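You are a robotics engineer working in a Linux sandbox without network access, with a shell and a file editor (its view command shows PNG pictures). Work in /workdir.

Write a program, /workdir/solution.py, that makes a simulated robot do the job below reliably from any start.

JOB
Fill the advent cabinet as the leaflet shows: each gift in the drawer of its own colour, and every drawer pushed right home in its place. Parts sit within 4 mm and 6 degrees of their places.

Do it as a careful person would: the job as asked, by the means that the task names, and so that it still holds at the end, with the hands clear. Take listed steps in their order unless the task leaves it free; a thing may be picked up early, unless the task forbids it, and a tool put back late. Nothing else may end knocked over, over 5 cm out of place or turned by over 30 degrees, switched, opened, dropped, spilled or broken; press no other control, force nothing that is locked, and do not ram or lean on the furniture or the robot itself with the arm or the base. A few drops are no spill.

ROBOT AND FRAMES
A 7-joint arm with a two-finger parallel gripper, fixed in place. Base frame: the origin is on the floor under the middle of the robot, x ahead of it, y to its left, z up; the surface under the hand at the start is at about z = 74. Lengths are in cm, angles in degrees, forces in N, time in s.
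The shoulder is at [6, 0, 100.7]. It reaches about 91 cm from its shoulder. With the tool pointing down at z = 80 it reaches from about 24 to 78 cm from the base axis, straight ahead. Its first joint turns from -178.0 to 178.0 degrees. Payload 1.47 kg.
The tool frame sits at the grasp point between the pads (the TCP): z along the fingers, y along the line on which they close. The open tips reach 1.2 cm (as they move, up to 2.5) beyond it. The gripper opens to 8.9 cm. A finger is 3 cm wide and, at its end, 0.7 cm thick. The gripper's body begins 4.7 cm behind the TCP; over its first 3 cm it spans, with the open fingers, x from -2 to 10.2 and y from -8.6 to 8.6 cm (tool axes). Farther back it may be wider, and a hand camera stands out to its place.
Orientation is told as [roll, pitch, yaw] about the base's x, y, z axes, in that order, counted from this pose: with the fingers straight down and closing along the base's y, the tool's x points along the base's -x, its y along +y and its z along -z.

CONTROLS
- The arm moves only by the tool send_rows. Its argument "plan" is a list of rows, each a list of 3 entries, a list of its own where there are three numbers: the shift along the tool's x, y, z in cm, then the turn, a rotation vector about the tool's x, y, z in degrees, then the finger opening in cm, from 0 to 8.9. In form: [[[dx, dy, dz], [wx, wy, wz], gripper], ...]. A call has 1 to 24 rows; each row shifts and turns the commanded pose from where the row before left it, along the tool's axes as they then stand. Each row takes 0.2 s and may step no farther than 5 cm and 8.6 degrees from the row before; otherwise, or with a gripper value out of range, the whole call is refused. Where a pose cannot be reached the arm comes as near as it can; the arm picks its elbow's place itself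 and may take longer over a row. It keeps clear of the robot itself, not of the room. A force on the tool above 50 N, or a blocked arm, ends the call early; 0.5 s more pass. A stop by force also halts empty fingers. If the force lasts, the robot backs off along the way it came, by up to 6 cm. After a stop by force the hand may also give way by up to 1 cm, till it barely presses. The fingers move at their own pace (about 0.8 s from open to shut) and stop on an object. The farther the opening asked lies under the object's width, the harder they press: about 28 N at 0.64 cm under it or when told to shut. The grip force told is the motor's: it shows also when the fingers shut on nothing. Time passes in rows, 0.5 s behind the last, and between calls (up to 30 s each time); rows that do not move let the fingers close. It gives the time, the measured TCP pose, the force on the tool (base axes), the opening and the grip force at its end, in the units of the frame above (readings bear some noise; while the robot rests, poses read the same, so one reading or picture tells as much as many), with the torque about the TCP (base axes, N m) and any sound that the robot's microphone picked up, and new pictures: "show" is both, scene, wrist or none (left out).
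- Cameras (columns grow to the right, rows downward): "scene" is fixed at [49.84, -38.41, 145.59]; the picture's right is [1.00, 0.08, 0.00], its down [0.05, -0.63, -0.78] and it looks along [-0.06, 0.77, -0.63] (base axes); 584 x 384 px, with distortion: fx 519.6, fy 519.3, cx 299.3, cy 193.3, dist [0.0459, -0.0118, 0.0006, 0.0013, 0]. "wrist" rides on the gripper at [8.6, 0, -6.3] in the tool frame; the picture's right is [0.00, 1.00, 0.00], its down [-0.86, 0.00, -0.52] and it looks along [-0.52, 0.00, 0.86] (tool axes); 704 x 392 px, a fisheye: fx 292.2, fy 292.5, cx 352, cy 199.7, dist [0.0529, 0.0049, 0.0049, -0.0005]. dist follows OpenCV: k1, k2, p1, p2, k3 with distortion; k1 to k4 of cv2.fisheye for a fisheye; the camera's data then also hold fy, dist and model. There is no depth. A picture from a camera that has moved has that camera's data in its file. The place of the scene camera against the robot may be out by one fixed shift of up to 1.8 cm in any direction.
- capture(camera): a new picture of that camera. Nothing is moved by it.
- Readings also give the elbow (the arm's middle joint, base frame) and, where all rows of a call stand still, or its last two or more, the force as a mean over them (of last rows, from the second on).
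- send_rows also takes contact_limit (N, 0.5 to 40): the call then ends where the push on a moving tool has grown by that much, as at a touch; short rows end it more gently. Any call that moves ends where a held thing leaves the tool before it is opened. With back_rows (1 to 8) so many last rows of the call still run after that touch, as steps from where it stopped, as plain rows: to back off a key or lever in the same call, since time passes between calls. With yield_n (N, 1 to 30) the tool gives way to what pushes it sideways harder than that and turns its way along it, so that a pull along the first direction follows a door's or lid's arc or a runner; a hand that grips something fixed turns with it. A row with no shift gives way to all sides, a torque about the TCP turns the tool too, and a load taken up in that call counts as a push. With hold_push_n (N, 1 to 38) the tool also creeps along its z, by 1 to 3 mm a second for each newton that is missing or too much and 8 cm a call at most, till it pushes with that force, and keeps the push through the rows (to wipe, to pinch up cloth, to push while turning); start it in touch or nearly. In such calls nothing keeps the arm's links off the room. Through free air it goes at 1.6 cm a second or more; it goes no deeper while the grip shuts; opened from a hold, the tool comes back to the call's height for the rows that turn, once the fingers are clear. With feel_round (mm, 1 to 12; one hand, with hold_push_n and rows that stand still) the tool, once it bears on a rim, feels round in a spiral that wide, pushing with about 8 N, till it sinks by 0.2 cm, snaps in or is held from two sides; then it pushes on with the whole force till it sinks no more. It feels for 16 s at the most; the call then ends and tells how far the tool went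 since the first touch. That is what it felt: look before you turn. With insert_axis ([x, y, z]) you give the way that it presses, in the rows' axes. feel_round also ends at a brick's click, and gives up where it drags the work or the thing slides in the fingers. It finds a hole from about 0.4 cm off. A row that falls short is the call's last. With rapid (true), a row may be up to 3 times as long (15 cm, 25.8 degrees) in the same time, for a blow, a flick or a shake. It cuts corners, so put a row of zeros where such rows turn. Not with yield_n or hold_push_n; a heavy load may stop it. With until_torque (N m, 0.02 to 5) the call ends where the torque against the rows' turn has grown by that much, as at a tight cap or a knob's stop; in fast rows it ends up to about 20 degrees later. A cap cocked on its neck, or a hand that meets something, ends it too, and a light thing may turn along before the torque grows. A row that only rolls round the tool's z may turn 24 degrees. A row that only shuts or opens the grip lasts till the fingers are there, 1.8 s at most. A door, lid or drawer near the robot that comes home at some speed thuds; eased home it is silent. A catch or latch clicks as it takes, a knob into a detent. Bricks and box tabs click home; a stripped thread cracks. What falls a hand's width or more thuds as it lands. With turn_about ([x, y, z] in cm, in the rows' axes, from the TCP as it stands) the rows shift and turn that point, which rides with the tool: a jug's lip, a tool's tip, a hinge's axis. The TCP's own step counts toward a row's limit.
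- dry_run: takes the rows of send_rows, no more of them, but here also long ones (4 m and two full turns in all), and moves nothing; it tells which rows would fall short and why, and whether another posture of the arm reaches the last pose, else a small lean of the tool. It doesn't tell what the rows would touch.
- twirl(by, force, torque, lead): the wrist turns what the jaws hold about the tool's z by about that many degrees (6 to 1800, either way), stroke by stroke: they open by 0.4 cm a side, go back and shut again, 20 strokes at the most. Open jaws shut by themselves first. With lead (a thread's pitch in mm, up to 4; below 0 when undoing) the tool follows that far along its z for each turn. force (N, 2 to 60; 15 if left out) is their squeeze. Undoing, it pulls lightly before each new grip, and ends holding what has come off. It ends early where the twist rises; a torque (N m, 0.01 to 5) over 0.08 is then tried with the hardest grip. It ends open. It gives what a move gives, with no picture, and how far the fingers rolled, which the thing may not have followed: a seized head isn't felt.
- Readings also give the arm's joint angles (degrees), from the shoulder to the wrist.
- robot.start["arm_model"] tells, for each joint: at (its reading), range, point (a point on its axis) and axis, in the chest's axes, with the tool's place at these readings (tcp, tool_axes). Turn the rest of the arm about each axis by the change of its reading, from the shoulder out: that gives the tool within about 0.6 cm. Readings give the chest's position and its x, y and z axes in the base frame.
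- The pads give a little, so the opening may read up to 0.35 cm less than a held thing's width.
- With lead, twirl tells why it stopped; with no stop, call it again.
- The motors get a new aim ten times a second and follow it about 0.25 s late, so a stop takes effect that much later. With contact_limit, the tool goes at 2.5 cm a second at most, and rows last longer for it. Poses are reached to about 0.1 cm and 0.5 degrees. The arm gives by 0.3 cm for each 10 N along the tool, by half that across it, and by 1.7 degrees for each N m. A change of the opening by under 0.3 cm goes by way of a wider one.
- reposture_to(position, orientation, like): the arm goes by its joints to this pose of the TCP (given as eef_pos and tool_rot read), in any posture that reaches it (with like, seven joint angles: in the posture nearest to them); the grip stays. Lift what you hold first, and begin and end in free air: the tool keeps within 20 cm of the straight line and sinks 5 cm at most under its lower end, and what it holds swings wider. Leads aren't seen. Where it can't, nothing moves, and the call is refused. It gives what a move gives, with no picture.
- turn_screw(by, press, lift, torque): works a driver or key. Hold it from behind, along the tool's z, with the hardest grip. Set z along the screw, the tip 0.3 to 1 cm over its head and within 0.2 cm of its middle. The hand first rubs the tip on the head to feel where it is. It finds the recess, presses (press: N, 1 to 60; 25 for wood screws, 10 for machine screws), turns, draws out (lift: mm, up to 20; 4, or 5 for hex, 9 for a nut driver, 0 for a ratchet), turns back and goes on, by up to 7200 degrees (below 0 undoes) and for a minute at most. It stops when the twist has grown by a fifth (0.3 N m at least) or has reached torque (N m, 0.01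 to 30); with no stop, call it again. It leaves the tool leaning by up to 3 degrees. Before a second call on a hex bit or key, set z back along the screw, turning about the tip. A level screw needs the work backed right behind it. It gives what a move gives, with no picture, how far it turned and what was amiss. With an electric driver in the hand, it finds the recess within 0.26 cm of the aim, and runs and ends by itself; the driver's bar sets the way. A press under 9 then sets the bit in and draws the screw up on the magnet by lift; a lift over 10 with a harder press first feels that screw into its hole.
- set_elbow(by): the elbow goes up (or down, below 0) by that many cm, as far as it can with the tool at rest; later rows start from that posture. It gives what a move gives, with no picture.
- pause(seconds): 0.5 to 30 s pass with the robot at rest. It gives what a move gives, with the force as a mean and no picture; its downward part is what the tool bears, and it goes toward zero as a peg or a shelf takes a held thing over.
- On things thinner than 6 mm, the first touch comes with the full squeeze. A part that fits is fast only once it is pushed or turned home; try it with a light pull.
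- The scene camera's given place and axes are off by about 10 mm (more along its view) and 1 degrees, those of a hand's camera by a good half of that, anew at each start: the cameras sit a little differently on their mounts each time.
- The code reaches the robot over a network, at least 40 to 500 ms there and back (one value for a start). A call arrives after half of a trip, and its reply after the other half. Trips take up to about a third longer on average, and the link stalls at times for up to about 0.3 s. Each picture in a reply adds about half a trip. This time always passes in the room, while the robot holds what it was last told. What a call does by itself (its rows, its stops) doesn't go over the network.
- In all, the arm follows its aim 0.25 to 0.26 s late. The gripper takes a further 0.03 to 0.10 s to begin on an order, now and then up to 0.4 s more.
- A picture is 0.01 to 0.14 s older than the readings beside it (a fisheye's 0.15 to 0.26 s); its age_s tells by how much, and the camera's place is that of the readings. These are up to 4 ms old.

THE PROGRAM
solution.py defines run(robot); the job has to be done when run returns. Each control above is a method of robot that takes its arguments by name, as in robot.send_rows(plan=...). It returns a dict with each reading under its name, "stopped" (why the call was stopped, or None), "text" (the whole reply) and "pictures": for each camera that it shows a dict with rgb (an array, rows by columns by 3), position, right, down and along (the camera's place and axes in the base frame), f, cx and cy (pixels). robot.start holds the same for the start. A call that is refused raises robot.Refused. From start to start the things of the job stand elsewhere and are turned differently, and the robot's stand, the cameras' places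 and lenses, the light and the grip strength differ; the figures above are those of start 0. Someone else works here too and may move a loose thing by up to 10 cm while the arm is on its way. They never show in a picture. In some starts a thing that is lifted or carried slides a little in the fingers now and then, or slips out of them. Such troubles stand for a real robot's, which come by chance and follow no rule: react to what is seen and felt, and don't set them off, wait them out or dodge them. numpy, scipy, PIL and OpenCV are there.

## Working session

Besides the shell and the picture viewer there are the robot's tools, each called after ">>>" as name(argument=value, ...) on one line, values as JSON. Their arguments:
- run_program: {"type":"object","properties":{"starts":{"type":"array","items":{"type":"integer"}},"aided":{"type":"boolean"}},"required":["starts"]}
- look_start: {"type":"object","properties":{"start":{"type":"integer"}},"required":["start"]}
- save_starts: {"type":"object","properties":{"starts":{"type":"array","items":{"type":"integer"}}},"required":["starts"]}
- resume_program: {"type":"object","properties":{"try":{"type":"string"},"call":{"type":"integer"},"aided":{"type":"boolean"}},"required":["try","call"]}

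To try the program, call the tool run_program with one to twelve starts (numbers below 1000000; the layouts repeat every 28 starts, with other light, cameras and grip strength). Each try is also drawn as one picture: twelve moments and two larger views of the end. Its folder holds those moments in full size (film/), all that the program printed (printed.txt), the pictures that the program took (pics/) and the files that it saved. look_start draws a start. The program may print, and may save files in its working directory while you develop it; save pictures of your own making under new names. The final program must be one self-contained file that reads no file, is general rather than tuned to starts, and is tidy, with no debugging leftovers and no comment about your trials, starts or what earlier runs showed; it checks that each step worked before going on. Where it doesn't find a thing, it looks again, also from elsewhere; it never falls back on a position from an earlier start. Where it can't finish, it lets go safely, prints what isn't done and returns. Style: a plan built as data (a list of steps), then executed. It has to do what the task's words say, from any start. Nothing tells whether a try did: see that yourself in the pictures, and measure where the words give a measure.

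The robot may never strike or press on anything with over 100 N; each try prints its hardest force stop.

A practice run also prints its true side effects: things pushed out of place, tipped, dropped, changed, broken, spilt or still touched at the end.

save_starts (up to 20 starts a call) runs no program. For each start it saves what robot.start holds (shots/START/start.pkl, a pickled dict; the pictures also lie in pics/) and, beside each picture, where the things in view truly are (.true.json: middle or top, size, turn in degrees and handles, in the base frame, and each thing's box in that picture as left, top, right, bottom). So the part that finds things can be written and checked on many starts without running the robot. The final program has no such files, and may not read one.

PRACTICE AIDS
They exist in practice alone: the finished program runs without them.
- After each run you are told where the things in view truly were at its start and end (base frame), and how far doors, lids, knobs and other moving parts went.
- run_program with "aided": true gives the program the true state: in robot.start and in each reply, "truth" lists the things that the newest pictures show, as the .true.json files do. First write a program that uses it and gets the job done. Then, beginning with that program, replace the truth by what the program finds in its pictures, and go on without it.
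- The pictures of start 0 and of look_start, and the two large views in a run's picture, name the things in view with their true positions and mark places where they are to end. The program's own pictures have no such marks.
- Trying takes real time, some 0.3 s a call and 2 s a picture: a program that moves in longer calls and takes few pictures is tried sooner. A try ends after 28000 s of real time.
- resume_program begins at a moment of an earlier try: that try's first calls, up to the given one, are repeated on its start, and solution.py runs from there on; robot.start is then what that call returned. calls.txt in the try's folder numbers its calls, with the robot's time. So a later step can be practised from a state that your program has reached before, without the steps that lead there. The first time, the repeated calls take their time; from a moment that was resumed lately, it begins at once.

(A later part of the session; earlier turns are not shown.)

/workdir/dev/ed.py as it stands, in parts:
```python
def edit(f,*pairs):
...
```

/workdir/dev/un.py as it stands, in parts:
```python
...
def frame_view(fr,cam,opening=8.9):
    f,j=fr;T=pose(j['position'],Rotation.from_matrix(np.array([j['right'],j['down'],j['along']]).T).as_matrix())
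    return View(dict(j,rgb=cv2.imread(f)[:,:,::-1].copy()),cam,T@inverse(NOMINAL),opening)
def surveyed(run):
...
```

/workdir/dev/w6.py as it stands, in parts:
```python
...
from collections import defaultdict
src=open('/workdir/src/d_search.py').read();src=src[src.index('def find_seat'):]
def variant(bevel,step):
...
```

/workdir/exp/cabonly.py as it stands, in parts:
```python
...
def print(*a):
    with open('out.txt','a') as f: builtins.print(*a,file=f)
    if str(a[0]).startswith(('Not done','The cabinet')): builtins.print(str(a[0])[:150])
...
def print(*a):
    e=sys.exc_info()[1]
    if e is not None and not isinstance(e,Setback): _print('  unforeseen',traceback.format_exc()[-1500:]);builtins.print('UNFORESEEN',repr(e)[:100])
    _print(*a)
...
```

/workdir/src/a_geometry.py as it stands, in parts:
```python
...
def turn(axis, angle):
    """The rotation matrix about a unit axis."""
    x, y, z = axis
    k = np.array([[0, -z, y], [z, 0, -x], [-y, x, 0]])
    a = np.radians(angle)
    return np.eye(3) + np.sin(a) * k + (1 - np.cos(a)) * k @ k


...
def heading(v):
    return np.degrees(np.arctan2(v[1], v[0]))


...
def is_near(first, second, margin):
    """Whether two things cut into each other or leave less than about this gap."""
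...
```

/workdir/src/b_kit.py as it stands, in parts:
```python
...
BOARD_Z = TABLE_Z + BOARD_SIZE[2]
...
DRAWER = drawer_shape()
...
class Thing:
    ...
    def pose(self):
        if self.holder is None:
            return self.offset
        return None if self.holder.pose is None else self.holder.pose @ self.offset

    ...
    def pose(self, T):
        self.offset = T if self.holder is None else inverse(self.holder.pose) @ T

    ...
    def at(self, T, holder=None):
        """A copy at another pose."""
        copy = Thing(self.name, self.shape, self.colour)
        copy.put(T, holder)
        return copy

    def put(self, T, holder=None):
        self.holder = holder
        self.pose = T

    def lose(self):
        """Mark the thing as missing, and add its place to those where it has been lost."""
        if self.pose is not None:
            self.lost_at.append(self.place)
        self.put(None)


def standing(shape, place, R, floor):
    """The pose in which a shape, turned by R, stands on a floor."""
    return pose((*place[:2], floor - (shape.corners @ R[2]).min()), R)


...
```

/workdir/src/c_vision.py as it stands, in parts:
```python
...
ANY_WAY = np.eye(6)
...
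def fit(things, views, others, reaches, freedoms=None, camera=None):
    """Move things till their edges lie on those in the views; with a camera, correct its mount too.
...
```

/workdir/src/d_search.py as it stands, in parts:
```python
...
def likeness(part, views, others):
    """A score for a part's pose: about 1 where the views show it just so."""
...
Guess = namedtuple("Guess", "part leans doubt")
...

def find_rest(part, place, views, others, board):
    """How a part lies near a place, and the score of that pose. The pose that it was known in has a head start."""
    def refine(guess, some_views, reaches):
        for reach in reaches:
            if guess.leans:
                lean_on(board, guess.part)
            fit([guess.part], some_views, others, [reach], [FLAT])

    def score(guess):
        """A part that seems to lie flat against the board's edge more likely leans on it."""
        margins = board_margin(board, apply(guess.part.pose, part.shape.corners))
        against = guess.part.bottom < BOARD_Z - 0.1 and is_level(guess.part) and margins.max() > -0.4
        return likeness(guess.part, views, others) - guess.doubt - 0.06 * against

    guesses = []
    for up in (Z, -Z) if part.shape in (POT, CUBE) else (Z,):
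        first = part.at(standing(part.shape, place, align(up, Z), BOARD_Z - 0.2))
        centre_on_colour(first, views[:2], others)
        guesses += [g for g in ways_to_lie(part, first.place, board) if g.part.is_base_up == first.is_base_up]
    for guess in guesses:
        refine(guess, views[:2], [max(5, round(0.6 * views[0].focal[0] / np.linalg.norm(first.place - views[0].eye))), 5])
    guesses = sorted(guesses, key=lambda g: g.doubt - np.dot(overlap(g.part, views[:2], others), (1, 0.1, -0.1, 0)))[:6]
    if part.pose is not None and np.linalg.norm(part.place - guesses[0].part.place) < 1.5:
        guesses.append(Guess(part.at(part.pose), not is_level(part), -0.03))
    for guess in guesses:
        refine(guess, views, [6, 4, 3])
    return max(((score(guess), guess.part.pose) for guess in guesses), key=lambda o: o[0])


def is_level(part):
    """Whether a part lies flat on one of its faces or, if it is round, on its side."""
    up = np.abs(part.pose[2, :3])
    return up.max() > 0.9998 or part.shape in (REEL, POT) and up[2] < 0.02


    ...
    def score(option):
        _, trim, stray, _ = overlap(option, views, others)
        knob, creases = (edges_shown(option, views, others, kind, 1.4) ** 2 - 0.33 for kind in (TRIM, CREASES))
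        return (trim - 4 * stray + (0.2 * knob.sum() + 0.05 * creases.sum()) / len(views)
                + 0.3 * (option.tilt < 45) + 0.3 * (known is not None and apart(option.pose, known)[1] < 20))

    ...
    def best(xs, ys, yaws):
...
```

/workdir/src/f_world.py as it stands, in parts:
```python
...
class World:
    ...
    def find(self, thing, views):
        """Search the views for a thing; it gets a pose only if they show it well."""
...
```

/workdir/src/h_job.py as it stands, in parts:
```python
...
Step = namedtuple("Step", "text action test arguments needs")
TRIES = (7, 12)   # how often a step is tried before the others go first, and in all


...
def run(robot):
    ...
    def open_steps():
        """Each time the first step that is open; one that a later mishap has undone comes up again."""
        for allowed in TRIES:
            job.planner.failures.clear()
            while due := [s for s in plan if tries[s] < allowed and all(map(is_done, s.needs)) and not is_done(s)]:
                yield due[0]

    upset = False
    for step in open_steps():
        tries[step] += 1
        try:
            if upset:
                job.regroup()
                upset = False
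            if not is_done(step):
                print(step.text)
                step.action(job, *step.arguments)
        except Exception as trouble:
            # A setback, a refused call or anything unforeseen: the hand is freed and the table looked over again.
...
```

View /tmp/v.png

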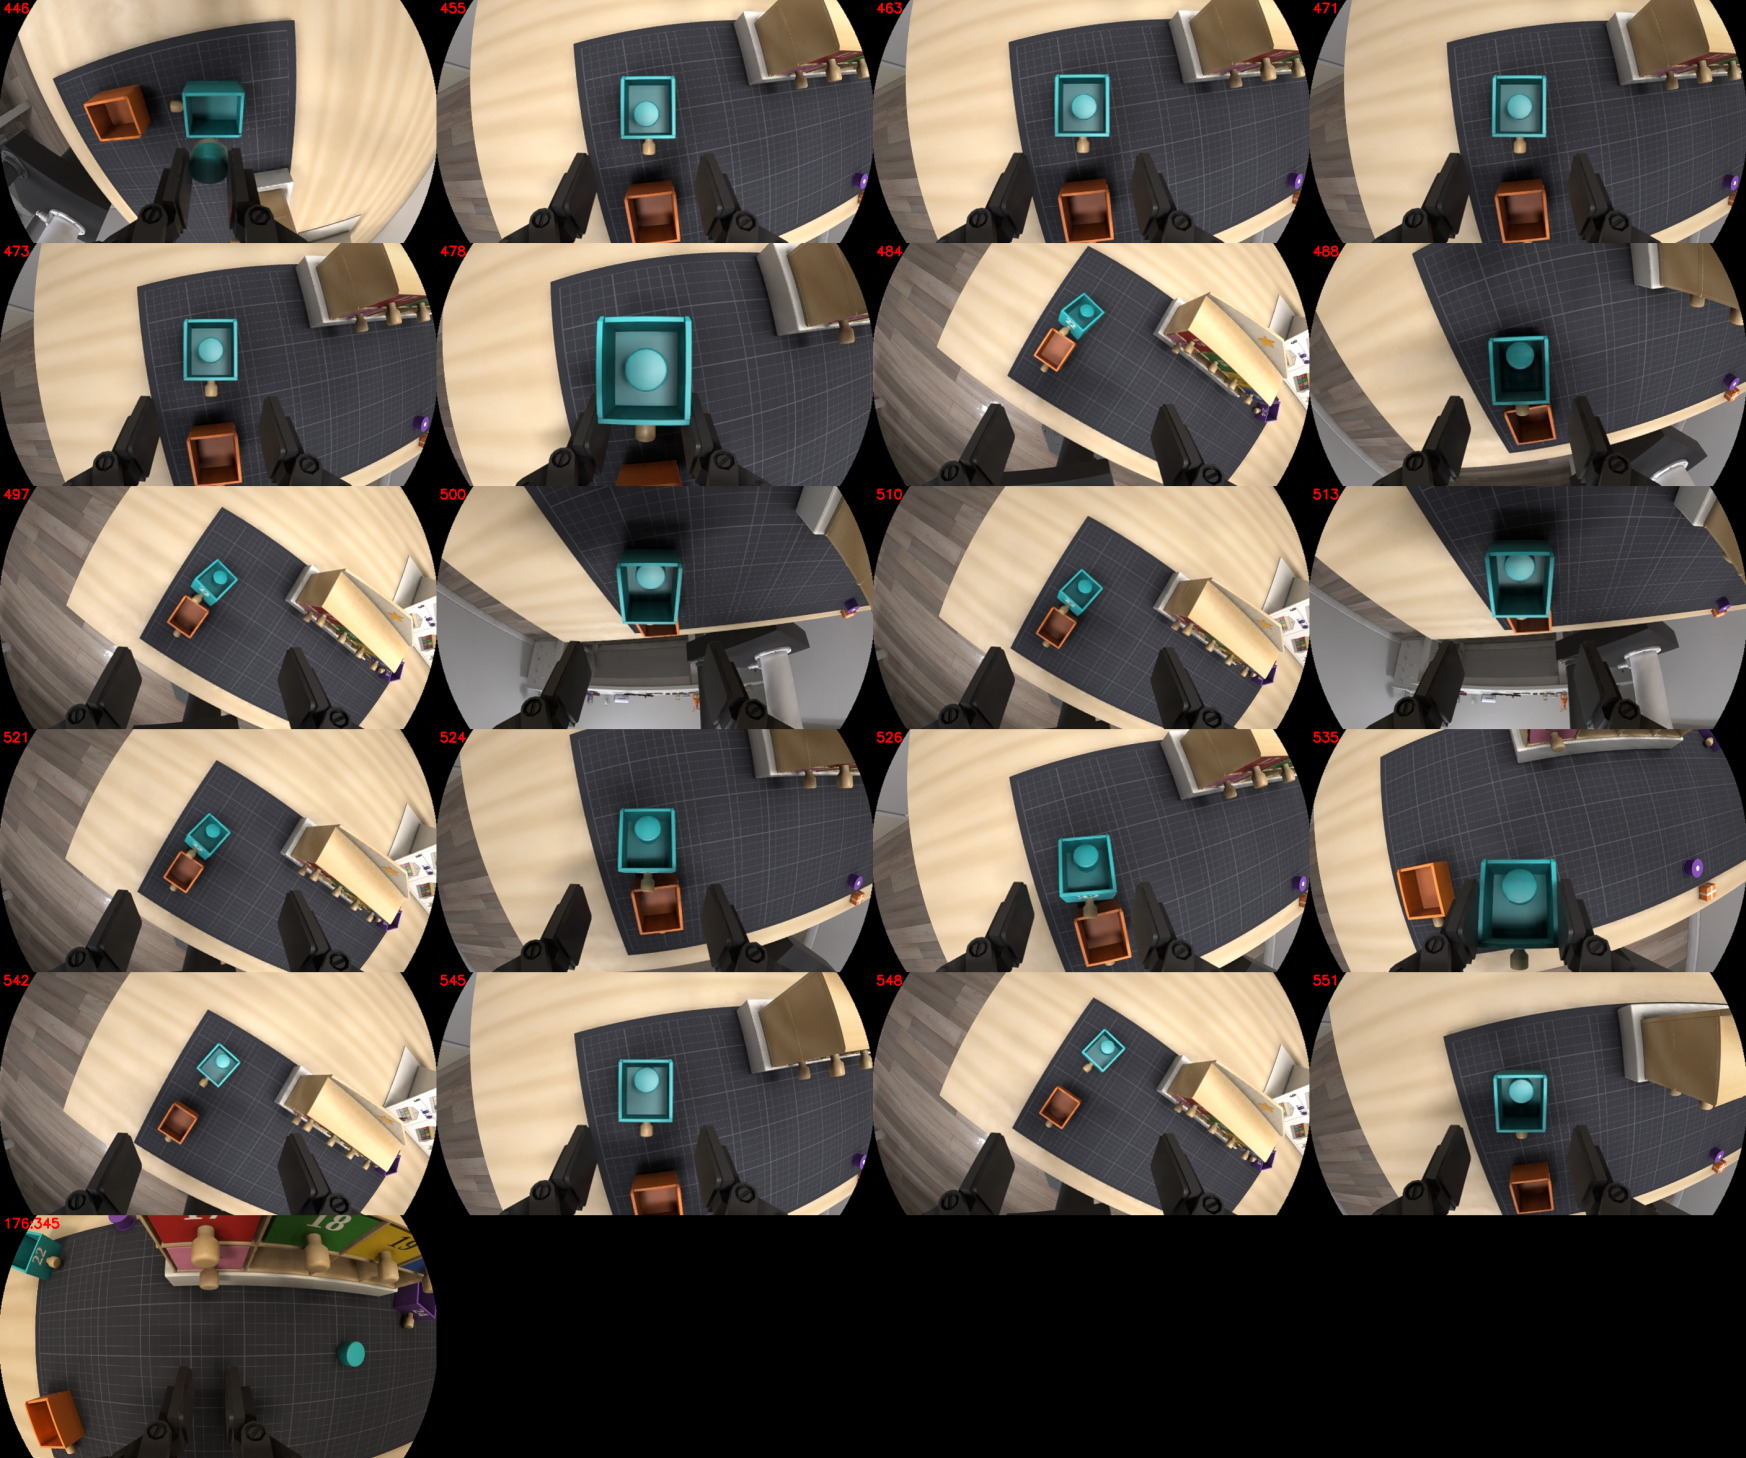

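```bash
cd /workdir && cat src/c_vision.py; cat dev/lib.py; cat dev/un.py | head -40
```

```text
# ---------------------------------------------------------------- pictures

def ramp(value, start, width):
    return np.clip((value - start) / width + 0.5, 0, 1)


def lookup(layer, pixels):
    """A picture layer's values at an array of pixel places; zero outside."""
    flat = pixels.reshape(-1, 2).astype(np.float32)
    rows = -(-len(flat) // 1000)
    grid = np.resize(flat, (rows, min(len(flat), 1000), 2))
    values = cv2.remap(layer, grid, None, cv2.INTER_LINEAR).reshape(-1, *layer.shape[2:])
    return values[:len(flat)].reshape(pixels.shape[:-1] + layer.shape[2:])


@lru_cache(None)
def paint_table(colour):
    """A colour's soft regions, without and with glare, over half degrees of hue and half per cents of saturation."""
    layers = np.zeros((2, 202, 722), np.float32)
    for layer, regions in zip(layers, (PAINTS, GLARING_PAINTS)):
        cv2.fillPoly(layer, [(2 * np.add(regions[colour], (wrapped, 0))).astype(np.int32) for wrapped in (0, 360)], 1)
    return cv2.blur(np.dstack(layers), (7, 15))


class Camera:
    """What is learnt about the hand camera: how it really sits on its mount, and its colour cast."""

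    def __init__(self):
        self.mount = self.gain = None

    def balance(self, rgb):
        """Take the dark board in the middle of a picture for neutral grey."""
        middle = rgb[40:270, 100:-100].reshape(-1, 3).astype(float)
        value = middle.max(1)
        dark = middle[(value > 25) & (value < 100) & (middle.min(1) > 0.72 * value)]
        self.gain = dark.mean() / dark.mean(0) if len(dark) > 500 else np.ones(3)


class View:
    """A picture of the hand's fisheye camera, with the hand's pose and opening."""

    def __init__(self, picture, camera, tool, opening):
        self.camera, self.tool, self.opening = camera, tool, opening
        self.focal = np.array([picture["f"], picture["fy"]])
        self.centre = np.array([picture["cx"], picture["cy"]])
        self.dist = np.array(picture["dist"])
        if camera.mount is None:
            axes = np.array([picture["right"], picture["down"], picture["along"]]).T
            camera.mount = inverse(tool) @ pose(picture["position"], Rotation.from_matrix(axes).as_matrix())
        if camera.gain is None:
            camera.balance(picture["rgb"])
        self.rgb = (picture["rgb"] * camera.gain / 255).astype(np.float32)
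        self.hsv = cv2.cvtColor(cv2.GaussianBlur(self.rgb, (0, 0), 0.7), cv2.COLOR_RGB2HSV)
        self.glare = ramp(cv2.GaussianBlur(picture["rgb"], (0, 0), 0.7).max(2).astype(np.float32), 243, 14)
        self.paints = {}
        self.mask_fingers()

    @property
    def pose(self):
        return self.tool @ self.camera.mount

    @property
    def eye(self):
        return self.pose[:3, 3]

    def project(self, points):
        T = self.pose
        local = (points - T[:3, 3]) @ T[:3, :3]
        off = np.hypot(local[..., 0], local[..., 1]) + 1e-9
        angle = np.arctan2(off, local[..., 2])
        bent = angle * (1 + np.polyval([*self.dist[::-1], 0], np.minimum(angle, 1.6) ** 2))
        return local[..., :2] * (bent / off)[..., None] * self.focal + self.centre

    def cover(self, mask, points):
        """Clear the convex outline of the points out of a mask."""
        cv2.fillConvexPoly(mask, cv2.convexHull(self.project(points).round().astype(np.int32)), 0)

    def mask_fingers(self):
        """Work out the lens's circle without the fingers."""
        mask = np.zeros(self.rgb.shape[:2], np.float32)
        cv2.circle(mask, tuple(self.centre.astype(int).tolist()), int(self.focal[0] * 1.15), 1, -1)
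        for solid in finger_solids(self.opening):
            self.cover(mask, apply(self.tool, np.vstack([solid.corners, solid.edges(1.0)[:, 0]])))
        self.clear = cv2.erode(mask, np.ones((7, 7)), borderValue=0)

    def clear_of(self, things):
        mask = self.clear.copy()
        for thing in things:
            self.cover(mask, apply(thing.pose, thing.shape.outline))
        return cv2.erode(mask, np.ones((5, 5)))

    def paint(self, colour):
        """How well each pixel has this colour, from 0 to 1."""
        if colour not in self.paints:
            hue, saturation, value = cv2.split(self.hsv)
            if colour == "black":
                match = ramp(-value, -0.13, 0.1)
            elif colour == "dark":
                match = ramp(-saturation, -0.3, 0.15) * ramp(-value, -0.38, 0.15)
            elif colour == "white":
                match = ramp(-saturation, -0.2, 0.2) * ramp(value, 0.36, 0.15)
            elif colour == "glossy pink":
                # A flat top of this pale paint may shine white between its pink edges.
                near = cv2.dilate(cv2.erode(self.paint("pink"), np.ones((3, 3))), np.ones((51, 51)))
                shine = ramp(value, 0.85, 0.06) * ramp(-saturation, np.where(abs(wrap(hue + 20)) < 40, -0.2, -0.07), 0.04)
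                match = np.maximum(self.paint("pink"), near * shine).astype(np.float32)
            elif colour == "print":
                lines = ramp(cv2.morphologyEx(value, cv2.MORPH_BLACKHAT, np.ones((7, 7))), 0.12, 0.08)
                match = (5 * cv2.blur(lines, (25, 25))).clip(0, 1) * ramp(cv2.blur(self.paint("white"), (35, 35)), 0.3, 0.3)
            else:
                plain, glaring = cv2.split(cv2.remap(paint_table(colour), 2 * hue, 200 * saturation, cv2.INTER_LINEAR))
                match = (plain + (glaring - plain) * self.glare) * ramp(saturation * value, 0.05, 0.04)
            self.paints[colour] = match
        return self.paints[colour]


# ---------------------------------------------------------------- fitting shapes to edges

OUTLINE, TRIM, CREASES = "outline", "trim", "creases"


def hidden(origin, points, things):
    """Which points are behind one of the things."""
    behind = np.zeros(len(points), bool)
    if len(points):
        middle = points.mean(0)
        spread = np.linalg.norm(points - middle, axis=1).max()
        for other in things:
            reach = np.clip((other.place - origin) @ unit(middle - origin), 0, np.linalg.norm(middle - origin))
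            if np.linalg.norm(origin + unit(middle - origin) * reach - other.place) < other.shape.radius + spread:
                back = inverse(other.pose)
                behind |= other.shape.entries(apply(back, origin), apply(back, points)).min(0) < 0.995
    return behind


def visible_edges(thing, view, others, kind):
    """The edge points that a view should show: place, direction, a one pixel step outward, and if recessed.

    The kind is OUTLINE for the outline of what is painted, TRIM for that of the rest, or CREASES for the edges
    within what is painted. Of an unpainted thing all edges count, but of a recess only its outline.
    """
    shape, eye = thing.shape, view.eye
    origin = apply(inverse(thing.pose), eye)
    point, along, first, second = shape.edges.transpose(1, 0, 2)
    ray = point - origin
    facing = ((ray * first).sum(1) < 0).astype(int) + ((ray * second).sum(1) < 0)
    across = unit(np.cross(ray, along))
    across *= np.sign((across * (first + second)).sum(1) + 1e-9)[:, None]
    keep = (facing > 0) & (np.abs((unit(ray) * along).sum(1)) < 0.97) & ~(shape.edge_recessed & (facing == 2))
    if shape.painted:
        keep &= (shape.edge_painted == (kind != TRIM)) & ((facing == 1) | ((first * second).sum(1) < 0.5))
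    keep = np.flatnonzero(keep)
    keep = keep[shape.entries(origin, (point + 0.02 * (first + second))[keep]).min(0) > 0.997]
    if shape.painted:
        alike = [s.painted == (kind != TRIM) for s in shape.solids]
        outer = (facing[keep] == 1) & np.isinf(shape.entries(origin, (point + 0.04 * across)[keep])[alike].min(0))
        keep = keep[outer != (kind == CREASES)]
        if thing.is_base_up:
            keep = keep[np.take(alike, shape.entries(origin, (point - 0.15 * across)[keep]).argmin(0))]
    point = apply(thing.pose, point)
    if len(keep):
        keep = keep[lookup(view.clear, view.project(point[keep])) > 0.9]
        keep = keep[~hidden(eye, point[keep], others)]
    step = across * np.linalg.norm(ray, axis=1, keepdims=True) / view.focal[0]
    R = thing.pose[:3, :3]
    return point[keep], along[keep] @ R.T, step[keep] @ R.T, shape.edge_recessed[keep]


def find_edges(thing, view, others, reach, kind=OUTLINE):
    """Search across the expected edges. Gives the points, their steps, the offsets found and their weights."""
    point, along, step, recessed = visible_edges(thing, view, others, kind)
    if not len(point):
        return point, step, np.zeros(0), np.zeros(0)
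    pixel = view.project(point)
    across = view.project(point + step) - pixel
    beside = 1.5 * unit(view.project(point + 0.05 * along) - pixel)
    offsets = np.arange(-reach - 2.5, reach + 2.6, 0.5)
    lines = pixel[:, None] + across[:, None] * offsets[:, None]
    lines = np.array([lines + k * beside[:, None] for k in (-1, 0, 1)])
    rgb = lookup(view.rgb, lines).mean(0)
    slope = np.linalg.norm(rgb[:, 2:] - rgb[:, :-2], axis=2)
    before, here, after = slope[:, 3:-5], slope[:, 4:-4], slope[:, 5:-3]
    grey = rgb.mean(2)
    weight = (here >= before) * (here > after) * np.clip(here / (grey[:, 5:-5] + 0.15) / 0.08 - 0.15, 0, 1)
    weight[recessed] *= (grey[:, 4:-6] > grey[:, 6:-4])[recessed]
    if thing.colour and kind == OUTLINE and not thing.is_packed:
        strength = lookup(view.paint(thing.paint), lines).mean(0) * np.ptp(rgb, axis=2)
        inside, outside = strength[:, :-10], strength[:, 10:]
        weight = weight * np.clip((inside - outside) / (inside + outside + 0.02), 0, 1) ** 2
    offsets = offsets[5:-5]
    rows = np.arange(len(point))
    best = (weight * here ** 0.3 * np.exp(-(offsets / reach) ** 2)).argmax(1)
    a, b, c = before[rows, best], here[rows, best], after[rows, best]
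    found = offsets[best] + np.clip(0.25 * (c - a) / (2 * b - a - c + 1e-9), -0.5, 0.5)
    return point, step, found, weight[rows, best]


ANY_WAY = np.eye(6)
FLAT = ANY_WAY[:, [0, 1, 5]]


def moved(T, twist):
    """The pose shifted by twist[:3] and turned about its origin by twist[3:] (radians)."""
    return pose(T[:3, 3] + twist[:3], from_rotvec(np.degrees(twist[3:])) @ T[:3, :3])


def fit(things, views, others, reaches, freedoms=None, camera=None):
    """Move things till their edges lie on those in the views; with a camera, correct its mount too.

    A thing's freedom is a matrix whose columns are the twists that it may make.
    """
    freedoms = freedoms or [ANY_WAY] * len(things)
    starts = np.cumsum([0] + [f.shape[1] for f in freedoms])
    size = starts[-1] + (6 if camera else 0)
    damping = [np.diag(f.T @ np.diag([1, 1, 1, 10, 10, 10]) @ f) for f in freedoms]
    damping = np.diag(np.concatenate(damping + ([[3, 3, 3, 1e4, 1e4, 1e4]] if camera else [])))
    for reach in reaches:
        blocks, offsets, weights = [], [], []
        for (i, thing), view, kind in itertools.product(enumerate(things), views, (OUTLINE, TRIM)):
            if kind == TRIM and not thing.is_base_up:
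                continue
            rest = [t for t in (*things, *others) if t.name != thing.name]
            point, step, found, weight = find_edges(thing, view, rest, reach, kind)
            pull = step / (step ** 2).sum(1, keepdims=True)
            block = np.zeros((len(point), size))
            block[:, starts[i]:starts[i + 1]] = np.hstack([pull, np.cross(point - thing.place, pull)]) @ freedoms[i]
            if camera:
                R, eye = view.pose[:3, :3], view.eye
                block[:, -6:] = -np.hstack([pull @ R, np.cross(point - eye, pull) @ R])
            blocks.append(block)
            offsets.append(found)
            weights.append(weight)
        A, b, weight = np.vstack(blocks), np.concatenate(offsets), np.concatenate(weights)
        change = np.zeros(size)
        for scale in np.maximum(0.7, reach * np.array([1, 0.5, 0.25, 0.25])):
            w = weight / (1 + ((A @ change - b) / scale) ** 2)
            change = np.linalg.solve(A.T @ (A * w[:, None]) + damping, A.T @ (w * b))
        for i, thing in enumerate(things):
            thing.pose = moved(thing.pose, freedoms[i] @ change[starts[i]:starts[i + 1]])
        if camera:
            camera.mount = camera.mount @ moved(np.eye(4), change[-6:])


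def edges_shown(thing, views, others, kind, tolerance=1.2):
    """For each of a thing's expected edge points, how well the views show it in its place."""
    rest = [t for t in others if t.name != thing.name]
    found, weight = np.hstack([find_edges(thing, view, rest, 2.5, kind)[2:] for view in views])
    return np.sqrt(weight) * np.exp(-0.5 * (found / tolerance) ** 2)


def edge_support(thing, views, others, kinds=(OUTLINE,), tolerance=1.2):
    """The share of a thing's expected edges that the views show in their place."""
    shown = np.concatenate([edges_shown(thing, views, others, kind, tolerance) for kind in kinds])
    return shown.sum() / (len(shown) + 5)


# ---------------------------------------------------------------- comparing silhouettes with colours

DISC = np.array([(x, y, 0) for x in np.linspace(-1, 1, 23) for y in np.linspace(-1, 1, 23) if x * x + y * y <= 1])

Overlap = namedtuple("Overlap", "cover trim stray seen")


def silhouette(part, view, others, size=1.15):
    """Points on a disc over a part, as a view sees it: which meet the part, which its paint, and which count."""
    shape, back = part.shape, inverse(part.pose)
    others = [t for t in others if t.name != part.name]
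    points = part.place + size * shape.radius * DISC @ align(Z, unit(part.place - view.eye)).T
    entries = shape.entries(apply(back, view.eye), apply(back, points))
    hit = np.isfinite(entries.min(0))
    painted = hit & np.array([s.painted for s in shape.solids])[entries.argmin(0)]
    rays = points - view.eye
    free = lookup(view.clear, view.project(points)) > 0.9
    free &= ~hidden(view.eye, view.eye + rays * np.where(hit, entries.min(0), 1)[:, None], others)
    free &= painted | ~hidden(view.eye, view.eye + 1.5 * rays, [t for t in others if t.colour == part.colour])
    return points, hit, painted, free


def overlap(part, views, others):
    """Compare a part's expected silhouette with its colour in the views.

    Gives the overlap over the union; how much of its knob, base or ribbon has the colour of that, less a half,
    and how much the part's own instead; and the number of views' worth seen.
    """
    common = union = trim = stray = trim_area = seen = 0
    for view in views:
        points, hit, painted, free = silhouette(part, view, others)
        pixels = view.project(points)
        paint = lookup(view.paint(part.paint), pixels)
        weight = (30 / np.linalg.norm(part.place - view.eye)) ** 2
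        common += weight * (paint * painted)[free].sum()
        union += weight * np.maximum(paint * (painted | ~hit | (part.shape is not PARCEL)), painted)[free].sum()
        seen += (painted & free).sum() / max(40, painted.sum())
        trimmed = free & hit & ~painted
        if trimmed.any():
            trim += weight * (lookup(view.paint(part.shape.solids[-1].finish), pixels[trimmed]) - 0.5).sum()
            stray += weight * paint[trimmed].sum()
            trim_area += weight * trimmed.sum()
    return Overlap(common / (union + 1), trim / (trim_area + 10), stray / (trim_area + 10), seen)


def centre_on_colour(part, views, others):
    """Shift a part over the table till its silhouette has the same middle as the patch of its colour."""
    for _ in range(3):
        shift, total = np.zeros(3), 0.1
        for view in views:
            points, _, painted, free = silhouette(part, view, others, 1.3)
            shown, expected = lookup(view.paint(part.paint), view.project(points)) * free, painted & free
            if shown.sum() > 5 and expected.sum() > 5:
                step, ray = shown @ points / shown.sum() - points[expected].mean(0), unit(part.place - view.eye)
                weight = expected.sum() * ray[2] ** 2 / np.linalg.norm(part.place - view.eye) ** 2
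                shift, total = shift + 100 * weight * (step - ray * step[2] / ray[2]), total + 100 * weight
        part.pose = shifted(part.pose, shift / total)


import glob,pickle,sys,time
exec(''.join(open(f).read() for f in sorted(glob.glob('/workdir/src/*.py'),key=lambda f:f.replace('_','!'))))
from mont import mont
R0=np.diag([-1.,1.,-1.])
def toolof(r): return pose(r['eef_pos'],Rotation.from_euler('xyz',r['tool_rot'],degrees=True).as_matrix()@R0)
SS=[0,1,3,4,5,6,7,8,9,10,11,12]
def load(i):
    d=pickle.load(open(f'/workdir/runs/007_start{i}/log.pkl','rb'));cam=Camera()
    V=[View(l['pic'],cam,toolof(l),8.9) for l in d['log']]
    return cam,V,d['truth'],[l['tag'] for l in d['log']]
def load2(run='005'):
    L=pickle.load(open(f'/workdir/runs/{run}_start2/log.pkl','rb'));cam=Camera()
    return cam,[View(l['pictures']['wrist'],cam,toolof(l),l['opening']) for l in L],{t['name']:t for l in L for t in l['truth']}
def true_thing(t):
    n=t['name'];R=turn(Z,t['yaw']);c=np.array(t['centre'])
    if 'drawer' in n: return Thing(n,DRAWER,n.split()[0],pose(c+R@Y*KNOB_LENGTH/2,R))
    if n=='advent cabinet': return Thing(n,CABINET,None,pose(c+R@[0,-3.8,-8.55],R))
    if 'board' in n: return Thing(n,BOARD,None,pose([c[0],c[1],74],R))
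    for k,s in dict(reel=REEL,pot=POT,cube=CUBE,parcel=PARCEL).items():
        if k in n: return Thing(n,s,n.split()[0],pose(c,R))
def overlay(view,things,centre=None,r=None,sc=2,others=(),pts=None):
    im=np.clip(view.rgb[:,:,::-1]*255,0,255).astype(np.uint8);im[(view.clear<0.5)]//=2
    x0=y0=0
    if centre is not None:
        u=view.project(np.array(centre,float));rx,ry=r if isinstance(r,tuple) else (r,r);x0,y0=int(u[0]-rx),int(u[1]-ry)
        im=cv2.warpAffine(im,np.array([[1.,0,-x0],[0,1,-y0]]),(2*rx,2*ry))
    im=cv2.resize(im,None,fx=sc,fy=sc,interpolation=cv2.INTER_CUBIC)
    def dot(P,col):
        for u in view.project(P): cv2.circle(im,(int((u[0]-x0+.5)*sc),int((u[1]-y0+.5)*sc)),1,col,-1)
    for t in things:
        for kind,col in ((OUTLINE,(255,255,255)),(TRIM,(255,0,0)),(CREASES,(0,255,255)))[:3 if t.colour else 1]:
            if kind==TRIM and all(s.painted for s in t.shape.solids): continue
            dot(visible_edges(t,view,[o for o in others if o.name!=t.name],kind)[0],col)
    if pts is not None: dot(pts,(0,0,255))
    return im
np.set_printoptions(precision=2,suppress=True,linewidth=160)
def logs(run):
    out=[]
    with open(f'/workdir/runs/{run}/log.pkl','rb') as f:
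        while True:
            try: out.append(pickle.load(f))
            except EOFError: return out
NOMINAL=pose((8.62,0,-6.32),from_rotvec((-24.48,-24.46,87.62)))
def view_of(l,cam=None):
    if cam is None:
        cam=Camera();cam.gain=l['gain'];cam.mount=l.get('mount')
        if cam.mount is None: cam.mount=NOMINAL@l['error']@pose((-.24,-.09,.03),from_rotvec((.05,.06,.05)))
    return View(dict(l['pic'],rgb=cv2.imdecode(l['pic']['rgb'],1)),cam,l['tool'],l['opening'])
SHAPES={'board':BOARD,'cabinet':CABINET,'leaflet':LEAFLET,**{f'{c} drawer':DRAWER for c,*_ in LEAFLET_STEPS},**{f'{c} gift':s for c,s,*_ in LEAFLET_STEPS}}
def state_of(l): return {n:Thing(n,SHAPES[n],n.split()[0] if ' ' in n else None,T) for n,(T,h) in l['state'].items() if T is not None}
def tname(n): return 'cabinet' if 'cabinet' in n else n if 'drawer' in n else n.split()[0]+' gift'
def truth_of(l): return {tname(t['name']):t for t in l['truth'] or [] if t['size'][0]<25}
def world_of(l):
    w=World(None);w.camera=view_of(l).camera;N={t.name:t for t in w.things}
    for n,(T,h) in l['state'].items(): N[n].put(T)
    for n,(T,h) in l['state'].items():
        if h and h!='arm' and T is not None: N[n].put(T,N[h])
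    w.N=N;return w
def planner_of(l,i=0):
    w=world_of(l);st=pickle.load(open(f'/workdir/shots/{i%28}/start.pkl','rb'));K=Kinematics(st)
    w.arm=type('A',(),dict(pose=l['tool'],opening=l['opening']))();return w,K,Planner(K,w)
"""views of a try without logs"""
from lib import *
import json,os
def frames(run):
    out={}
    for f in glob.glob(f'/workdir/runs/{run}/pics/*_wrist.json'): out[int(f.split('/')[-1].split('_')[0])]=(f[:-4]+'png',json.load(open(f)))
    return dict(sorted(out.items()))
def frame_view(fr,cam,opening=8.9):
    f,j=fr;T=pose(j['position'],Rotation.from_matrix(np.array([j['right'],j['down'],j['along']]).T).as_matrix())
    return View(dict(j,rgb=cv2.imread(f)[:,:,::-1].copy()),cam,T@inverse(NOMINAL),opening)
def surveyed(run):
    F=frames(run);w=World(None);p=f'/workdir/runs/{run}/offline.pkl'
    if not os.path.exists(p):
        views=[frame_view(fr,w.camera) for fr in list(F.values())[1:8]]
        w.find(w.board,views);w.calibrate([w.board],views,[10,7,4,3])
        for t in w.missing(): w.find(t,views)
        level=[d for d in w.drawers.values() if d.pose is not None and Planner(None,w).is_flat(d)]
        w.calibrate([w.board,*level],views,[4,3,3])
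        pickle.dump(({t.name:t.pose for t in w.things},w.camera.mount,w.camera.gain),open(p,'wb'))
    S,w.camera.mount,w.camera.gain=pickle.load(open(p,'rb'))
    for t in w.things: t.put(S[t.name])
    return w,F
```

View /workdir/runs/045_start176/pics/331_wrist.png

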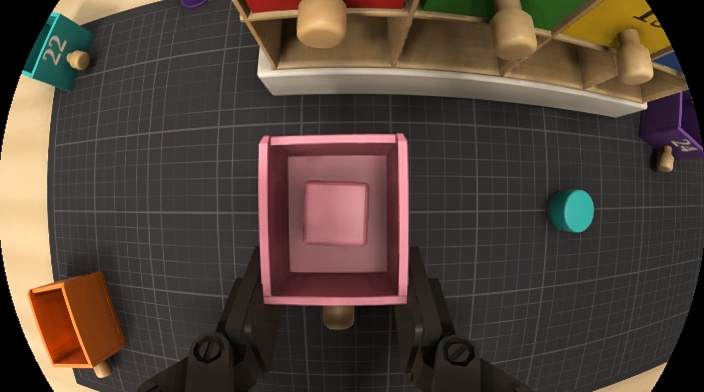

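```bash
cd /workdir/dev && grep -n "RESTS" -A4 ../src/b_kit.py | head -20; grep -n "def standing" -A8 ../src/*.py; grep -n "class Thing" -A60 ../src/b_kit.py | head -80; cat > pp.py <<'E'
from un import *
w,F=surveyed('045_start162')
for t in w.parts:
    if t.name not in('orange drawer','teal drawer'): t.put(None)
w.cabinet.put(None)
V={n:frame_view(F[n],w.camera,6.4) for n in (484,488,497,500,510,513,521,524,526,542,545,548,551)}
o,d=w.drawers['orange'],w.drawers['teal'];o.put(None);d.put(None)
print(w.find(o,[V[484]]),o.place)
for ns in ([484],[488],[497],[500],[510],[513],[521],[524],[524,526],[542],[545],[551]):
    vs=[V[n] for n in ns];d.put(None);ok=w.find(d,vs)
    if not ok: print(ns,'no');continue
    s0=likeness(d,vs,[o]);best=[]
    for ax,a in ((X,0),(X,25),(X,-25),(Y,25),(Y,-25)):
        p=d.at(standing(DRAWER,d.place,d.pose[:3,:3]@turn(ax,a),BOARD_Z))
        for r in (10,8,6,4,3):
            fit([p],vs,[o],[r],[ANY_WAY[:,[0,1,3,4,5]]]);p.pose=standing(DRAWER,p.place,p.pose[:3,:3],BOARD_Z)
        best.append((round(likeness(p,vs,[o]),2),round(np.degrees(np.arccos(np.abs(p.pose[2,:3]).max()))),is_near(p,o,.3)))
    print(ns,d.place,'up',d.pose[2,:3],'score %.2f'%s0,is_near(d,o,1.0),[(float(a),b,bool(c)) for a,b,c in best])
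E
OMP_NUM_THREADS=1 timeout 400 python -u pp.py
```

```text
89:RESTS = {DRAWER: [(Z, 180), (X, 180), (-Y, 180)],
90-         REEL: [(Z, 1), (Y, 180)],
91-         POT: [(Z, 1), (Y, 360), (-Z, 1)],
92-         CUBE: [(Z, 90), (Y, 360), (-Z, 90)],
93-         PARCEL: [(Z, 180), (Y, 180), (X, 180)]}
../src/b_kit.py:151:def standing(shape, place, R, floor):
../src/b_kit.py-152-    """The pose in which a shape, turned by R, stands on a floor."""
../src/b_kit.py-153-    return pose((*place[:2], floor - (shape.corners @ R[2]).min()), R)
../src/b_kit.py-154-
../src/b_kit.py-155-
../src/b_kit.py-156-def seat(gift, x=0.0, y=0.0, yaw=0.0):
../src/b_kit.py-157-    """The pose of a gift that stands in a drawer, in the drawer's frame."""
../src/b_kit.py-158-    return standing(gift.shape, (x, y), turn(Z, yaw), DRAWER_FLOOR - DRAWER_SIZE[2] / 2)
../src/b_kit.py-159-
--
../src/h_job.py:430:    def standing_out(self, colour):
../src/h_job.py-431-        return self.homes[colour][1, 3] - self.world.drawers[colour].offset[1, 3]
../src/h_job.py-432-
../src/h_job.py-433-    def is_home(self, colour):
../src/h_job.py-434-        return self.is_slid_in(colour) and self.standing_out(colour) < 0.22
../src/h_job.py-435-
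../src/h_job.py-436-    def is_checked(self):
../src/h_job.py-437-        return self.checked
../src/h_job.py-438-
96:class Thing:
97-    """A shape at a pose. While it has a holder (a drawer, the cabinet or the hand), it moves along with that."""
98-
99-    def __init__(self, name, shape, colour=None, T=None):
100-        self.name, self.shape, self.colour = name, shape, colour
101-        self.paint = "glossy pink" if (colour, shape) == ("pink", CUBE) else colour
102-        self.holder, self.offset, self.lost_at = None, T, []
103-
104-    @property
105-    def pose(self):
106-        if self.holder is None:
107-            return self.offset
108-        return None if self.holder.pose is None else self.holder.pose @ self.offset
109-
110-    @pose.setter
111-    def pose(self, T):
112-        self.offset = T if self.holder is None else inverse(self.holder.pose) @ T
113-
114-    @property
115-    def place(self):
116-        return self.pose[:3, 3]
117-
118-    @property
119-    def tilt(self):
120-        return angle_between(self.pose[:3, 2], Z)
121-
122-    @property
123-    def bottom(self):
124-        return apply(self.pose, self.shape.corners)[:, 2].min()
125-
126-    @property
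127-    def is_base_up(self):
128-        return self.shape in (POT, CUBE) and self.tilt > 135
129-
130-    @property
131-    def is_packed(self):
132-        return getattr(self.holder, "shape", None) is DRAWER
133-
134-    def at(self, T, holder=None):
135-        """A copy at another pose."""
136-        copy = Thing(self.name, self.shape, self.colour)
137-        copy.put(T, holder)
138-        return copy
139-
140-    def put(self, T, holder=None):
141-        self.holder = holder
142-        self.pose = T
143-
144-    def lose(self):
145-        """Mark the thing as missing, and add its place to those where it has been lost."""
146-        if self.pose is not None:
147-            self.lost_at.append(self.place)
148-        self.put(None)
149-
150-
151-def standing(shape, place, R, floor):
152-    """The pose in which a shape, turned by R, stands on a floor."""
153-    return pose((*place[:2], floor - (shape.corners @ R[2]).min()), R)
154-
155-
156-def seat(gift, x=0.0, y=0.0, yaw=0.0):
True [12.15 50.07 76.7 ]
[484] [17.89 54.77 76.7 ] up [0. 0. 1.] score 0.71 True [(0.9, 24, True), (0.8, 24, True), (0.9, 25, True), (0.8, 21, True), (0.91, 24, True)]
[488] no
[497] [17.95 54.8  76.7 ] up [0. 0. 1.] score 0.71 True [(0.82, 20, True), (0.82, 20, True), (0.88, 23, True), (0.82, 20, True), (0.8, 20, True)]
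[500] [16.47 53.96 76.7 ] up [0. 0. 1.] score 0.59 True [(0.61, 12, True), (0.61, 14, True), (0.58, 14, True), (0.5, 14, True), (0.63, 10, False)]
[510] [17.75 54.98 76.7 ] up [0. 0. 1.] score 0.72 True [(0.88, 20, True), (0.79, 16, True), (0.89, 23, True), (0.87, 20, True), (0.82, 17, True)]
[513] [15.79 53.81 76.7 ] up [-0.  0. -1.] score 0.52 True [(0.53, 12, True), (0.55, 10, True), (0.58, 14, True), (0.57, 11, True), (0.4, 41, True)]
[521] [17.72 55.08 76.7 ] up [0. 0. 1.] score 0.71 True [(0.8, 16, True), (0.8, 16, True), (0.91, 23, True), (0.83, 18, True), (0.89, 21, True)]
[524] [17.62 54.89 76.7 ] up [0. 0. 1.] score 0.69 True [(0.74, 5, True), (0.69, 34, False), (0.91, 23, True), (0.81, 26, True), (0.91, 23, True)]
[524, 526] [17.64 54.91 76.7 ] up [ 0.  0. -1.] score 0.70 True [(0.72, 1, True), (0.87, 21, False), (0.73, 42, True), (0.76, 13, True), (0.73, 3, True)]
[542] [21.42 57.79 76.7 ] up [0. 0. 1.] score 0.89 False [(0.89, 1, False), (0.89, 1, False), (0.89, 1, False), (0.89, 1, False), (0.89, 1, False)]
[545] [21.35 57.72 76.7 ] up [0. 0. 1.] score 0.92 False [(0.87, 8, False), (0.64, 33, False), (0.84, 11, False), (0.89, 7, False), (0.81, 14, False)]
[551] [21.36 57.75 76.7 ] up [0. 0. 1.] score 0.84 False [(0.84, 1, False), (0.6, 36, False), (0.66, 28, False), (0.84, 1, False), (0.78, 10, False)]
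```

```bash
cd /workdir/dev && cat ed.py && python - <<'E'
from ed import edit
edit('d_search.py','''def find_rest(part, place, views, others, board):''','''def propped(drawer, poses, views, others):
    """The poses near these in which a dropped drawer may lie with one end on a neighbour."""
    for T in poses:
        option = drawer.at(standing(DRAWER, T[:3, 3], T[:3, :3], BOARD_Z))
        for reach in (10, 8, 6, 4, 3):
            fit([option], views, others, [reach], [ROCKING])
            option.pose = standing(DRAWER, option.place, option.pose[:3, :3], BOARD_Z)
        if np.abs(option.pose[2, :3]).max() < 0.99 and any(is_near(option, t, 0.3) for t in others):
            yield Guess(option, False, 0.1)


def find_rest(part, place, views, others, board):''',
'''        refine(guess, views, [6, 4, 3])
    return max(((score(guess), guess.part.pose) for guess in guesses), key=lambda o: o[0])
''','''        refine(guess, views, [6, 4, 3])
    options = [(score(guess), guess.part.pose) for guess in guesses]
    best, T = max(options, key=lambda o: o[0])
    if part.shape is DRAWER and part.lost_at and best < 0.8 and any(is_near(part.at(T), t, 1) for t in others):
        poses = [pose(T[:3, 3], turn(axis, 25) @ T[:3, :3]) for axis in (*T[:3, :3].T, *-T[:3, :3].T) if abs(axis[2]) < 0.7]
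        poses += [] if part.pose is None else [part.pose]
        options += [(score(guess), guess.part.pose) for guess in propped(part, poses, views[:2], others)]
    return max(options, key=lambda o: o[0])
''')
edit('c_vision.py','''FLAT = ANY_WAY[:, [0, 1, 5]]
''','''FLAT = ANY_WAY[:, [0, 1, 5]]
ROCKING = ANY_WAY[:, [0, 1, 3, 4, 5]]
''')
edit('h_job.py','''TRIES = (7, 12)   # how often a step is tried before the others go first, and in all
''','''TRIES = (14, 21)   # how often a step is tried before the others go first, and in all
FRESH_START = 7    # after so many tries of a step, the grips and spots that have failed get another chance
''','''            job.planner.failures.clear()
            while due''','''            while due''','''        tries[step] += 1
''','''        if tries[step] and tries[step] % FRESH_START == 0:
            job.planner.failures.clear()
        tries[step] += 1
''')
E
cat > pp.py <<'E'
from un import *
w,F=surveyed('045_start162')
for t in w.parts:
    if t.name not in('orange drawer','teal drawer'): t.put(None)
w.cabinet.put(None)
V={n:frame_view(F[n],w.camera,6.4) for n in (484,488,497,500,510,513,521,524,526,542,545,548,551)}
o,d,g=w.drawers['orange'],w.drawers['teal'],w.gifts['teal'];o.put(None);d.lose()
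print(w.find(o,[V[484]]),o.place)
for fresh in (0,1):
  for ns in ([484],[488],[497],[500],[510],[513],[521],[524],[524,526],[542],[545],[551]):
    vs=[V[n] for n in ns]
    if fresh: d.put(None)
    t0=time.time();ok=w.find(d,vs)
    if not ok: print(ns,'no');continue
    print(ns,d.place,'up',d.pose[2,:3],'yaw %.0f score %.2f'%(heading(d.pose[:3,0]),likeness(d,vs,[o])),'%.1fs'%(time.time()-t0),'loose gift',w.find(g,vs));g.put(None)
E
OMP_NUM_THREADS=1 timeout 400 python -u pp.py
```

```text
def edit(f,*pairs):
    p='/workdir/src/'+f if '/' not in f else f
    s=open(p).read()
    for a,b in zip(pairs[::2],pairs[1::2]):
        if isinstance(a,tuple):
            assert s.count(a[0])==1,(f,a[0],s.count(a[0]))
            i=s.index(a[0]);j=s.index(a[1],i+1) if a[1] else len(s);s=s[:i]+b+s[j:]
        else:
            assert s.count(a)==1,(f,a,s.count(a));s=s.replace(a,b)
    open(p,'w').write(s)
True [12.15 50.07 76.7 ]
[484] [17.89 54.77 76.7 ] up [0. 0. 1.] yaw -59 score 0.71 0.2s loose gift False
[488] [17.28 54.48 76.7 ] up [0. 0. 1.] yaw 32 score 0.50 0.2s loose gift False
[497] [17.93 54.84 76.7 ] up [0. 0. 1.] yaw -59 score 0.72 0.3s loose gift False
[500] [17.69 54.66 77.72] up [-0.   -0.42  0.91] yaw -58 score 0.84 0.5s loose gift False
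[510] [17.48 54.78 77.67] up [ 0.01 -0.39  0.92] yaw -56 score 0.89 0.3s loose gift False
[513] [17.49 54.83 77.73] up [ 0.   -0.43  0.9 ] yaw -56 score 0.81 0.6s loose gift False
[521] [17.44 54.9  77.66] up [-0.   -0.39  0.92] yaw -56 score 0.90 0.3s loose gift False
[524] [17.39 54.89 77.67] up [-0.01 -0.39  0.92] yaw -56 score 0.91 0.3s loose gift False
[524, 526] [17.37 54.85 77.66] up [ 0.01 -0.39  0.92] yaw -55 score 0.91 0.5s loose gift False
[542] [21.42 57.79 76.7 ] up [0. 0. 1.] yaw -56 score 0.89 0.3s loose gift False
[545] [21.38 57.74 76.7 ] up [0. 0. 1.] yaw -56 score 0.93 0.2s loose gift False
[551] [21.38 57.76 76.7 ] up [0. 0. 1.] yaw -56 score 0.84 0.3s loose gift False
[484] [17.89 54.77 76.7 ] up [0. 0. 1.] yaw -59 score 0.71 0.2s loose gift False
[488] no
[497] [17.95 54.8  76.7 ] up [0. 0. 1.] yaw -58 score 0.71 0.2s loose gift False
[500] [16.47 53.96 76.7 ] up [0. 0. 1.] yaw -147 score 0.59 0.2s loose gift False
[510] [17.75 54.98 76.7 ] up [0. 0. 1.] yaw -56 score 0.72 0.2s loose gift False
[513] [15.79 53.81 76.7 ] up [-0.  0. -1.] yaw -149 score 0.52 0.2s loose gift False
[521] [17.72 55.08 76.7 ] up [0. 0. 1.] yaw -56 score 0.71 0.2s loose gift False
[524] [17.62 54.89 76.7 ] up [0. 0. 1.] yaw -52 score 0.69 0.2s loose gift False
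[524, 526] [17.64 54.91 76.7 ] up [ 0.  0. -1.] yaw 127 score 0.70 0.3s loose gift False
[542] [21.42 57.79 76.7 ] up [0. 0. 1.] yaw -56 score 0.89 0.1s loose gift False
[545] [21.35 57.72 76.7 ] up [0. 0. 1.] yaw -56 score 0.92 0.1s loose gift False
[551] [21.36 57.75 76.7 ] up [0. 0. 1.] yaw -56 score 0.84 0.1s loose gift False
```

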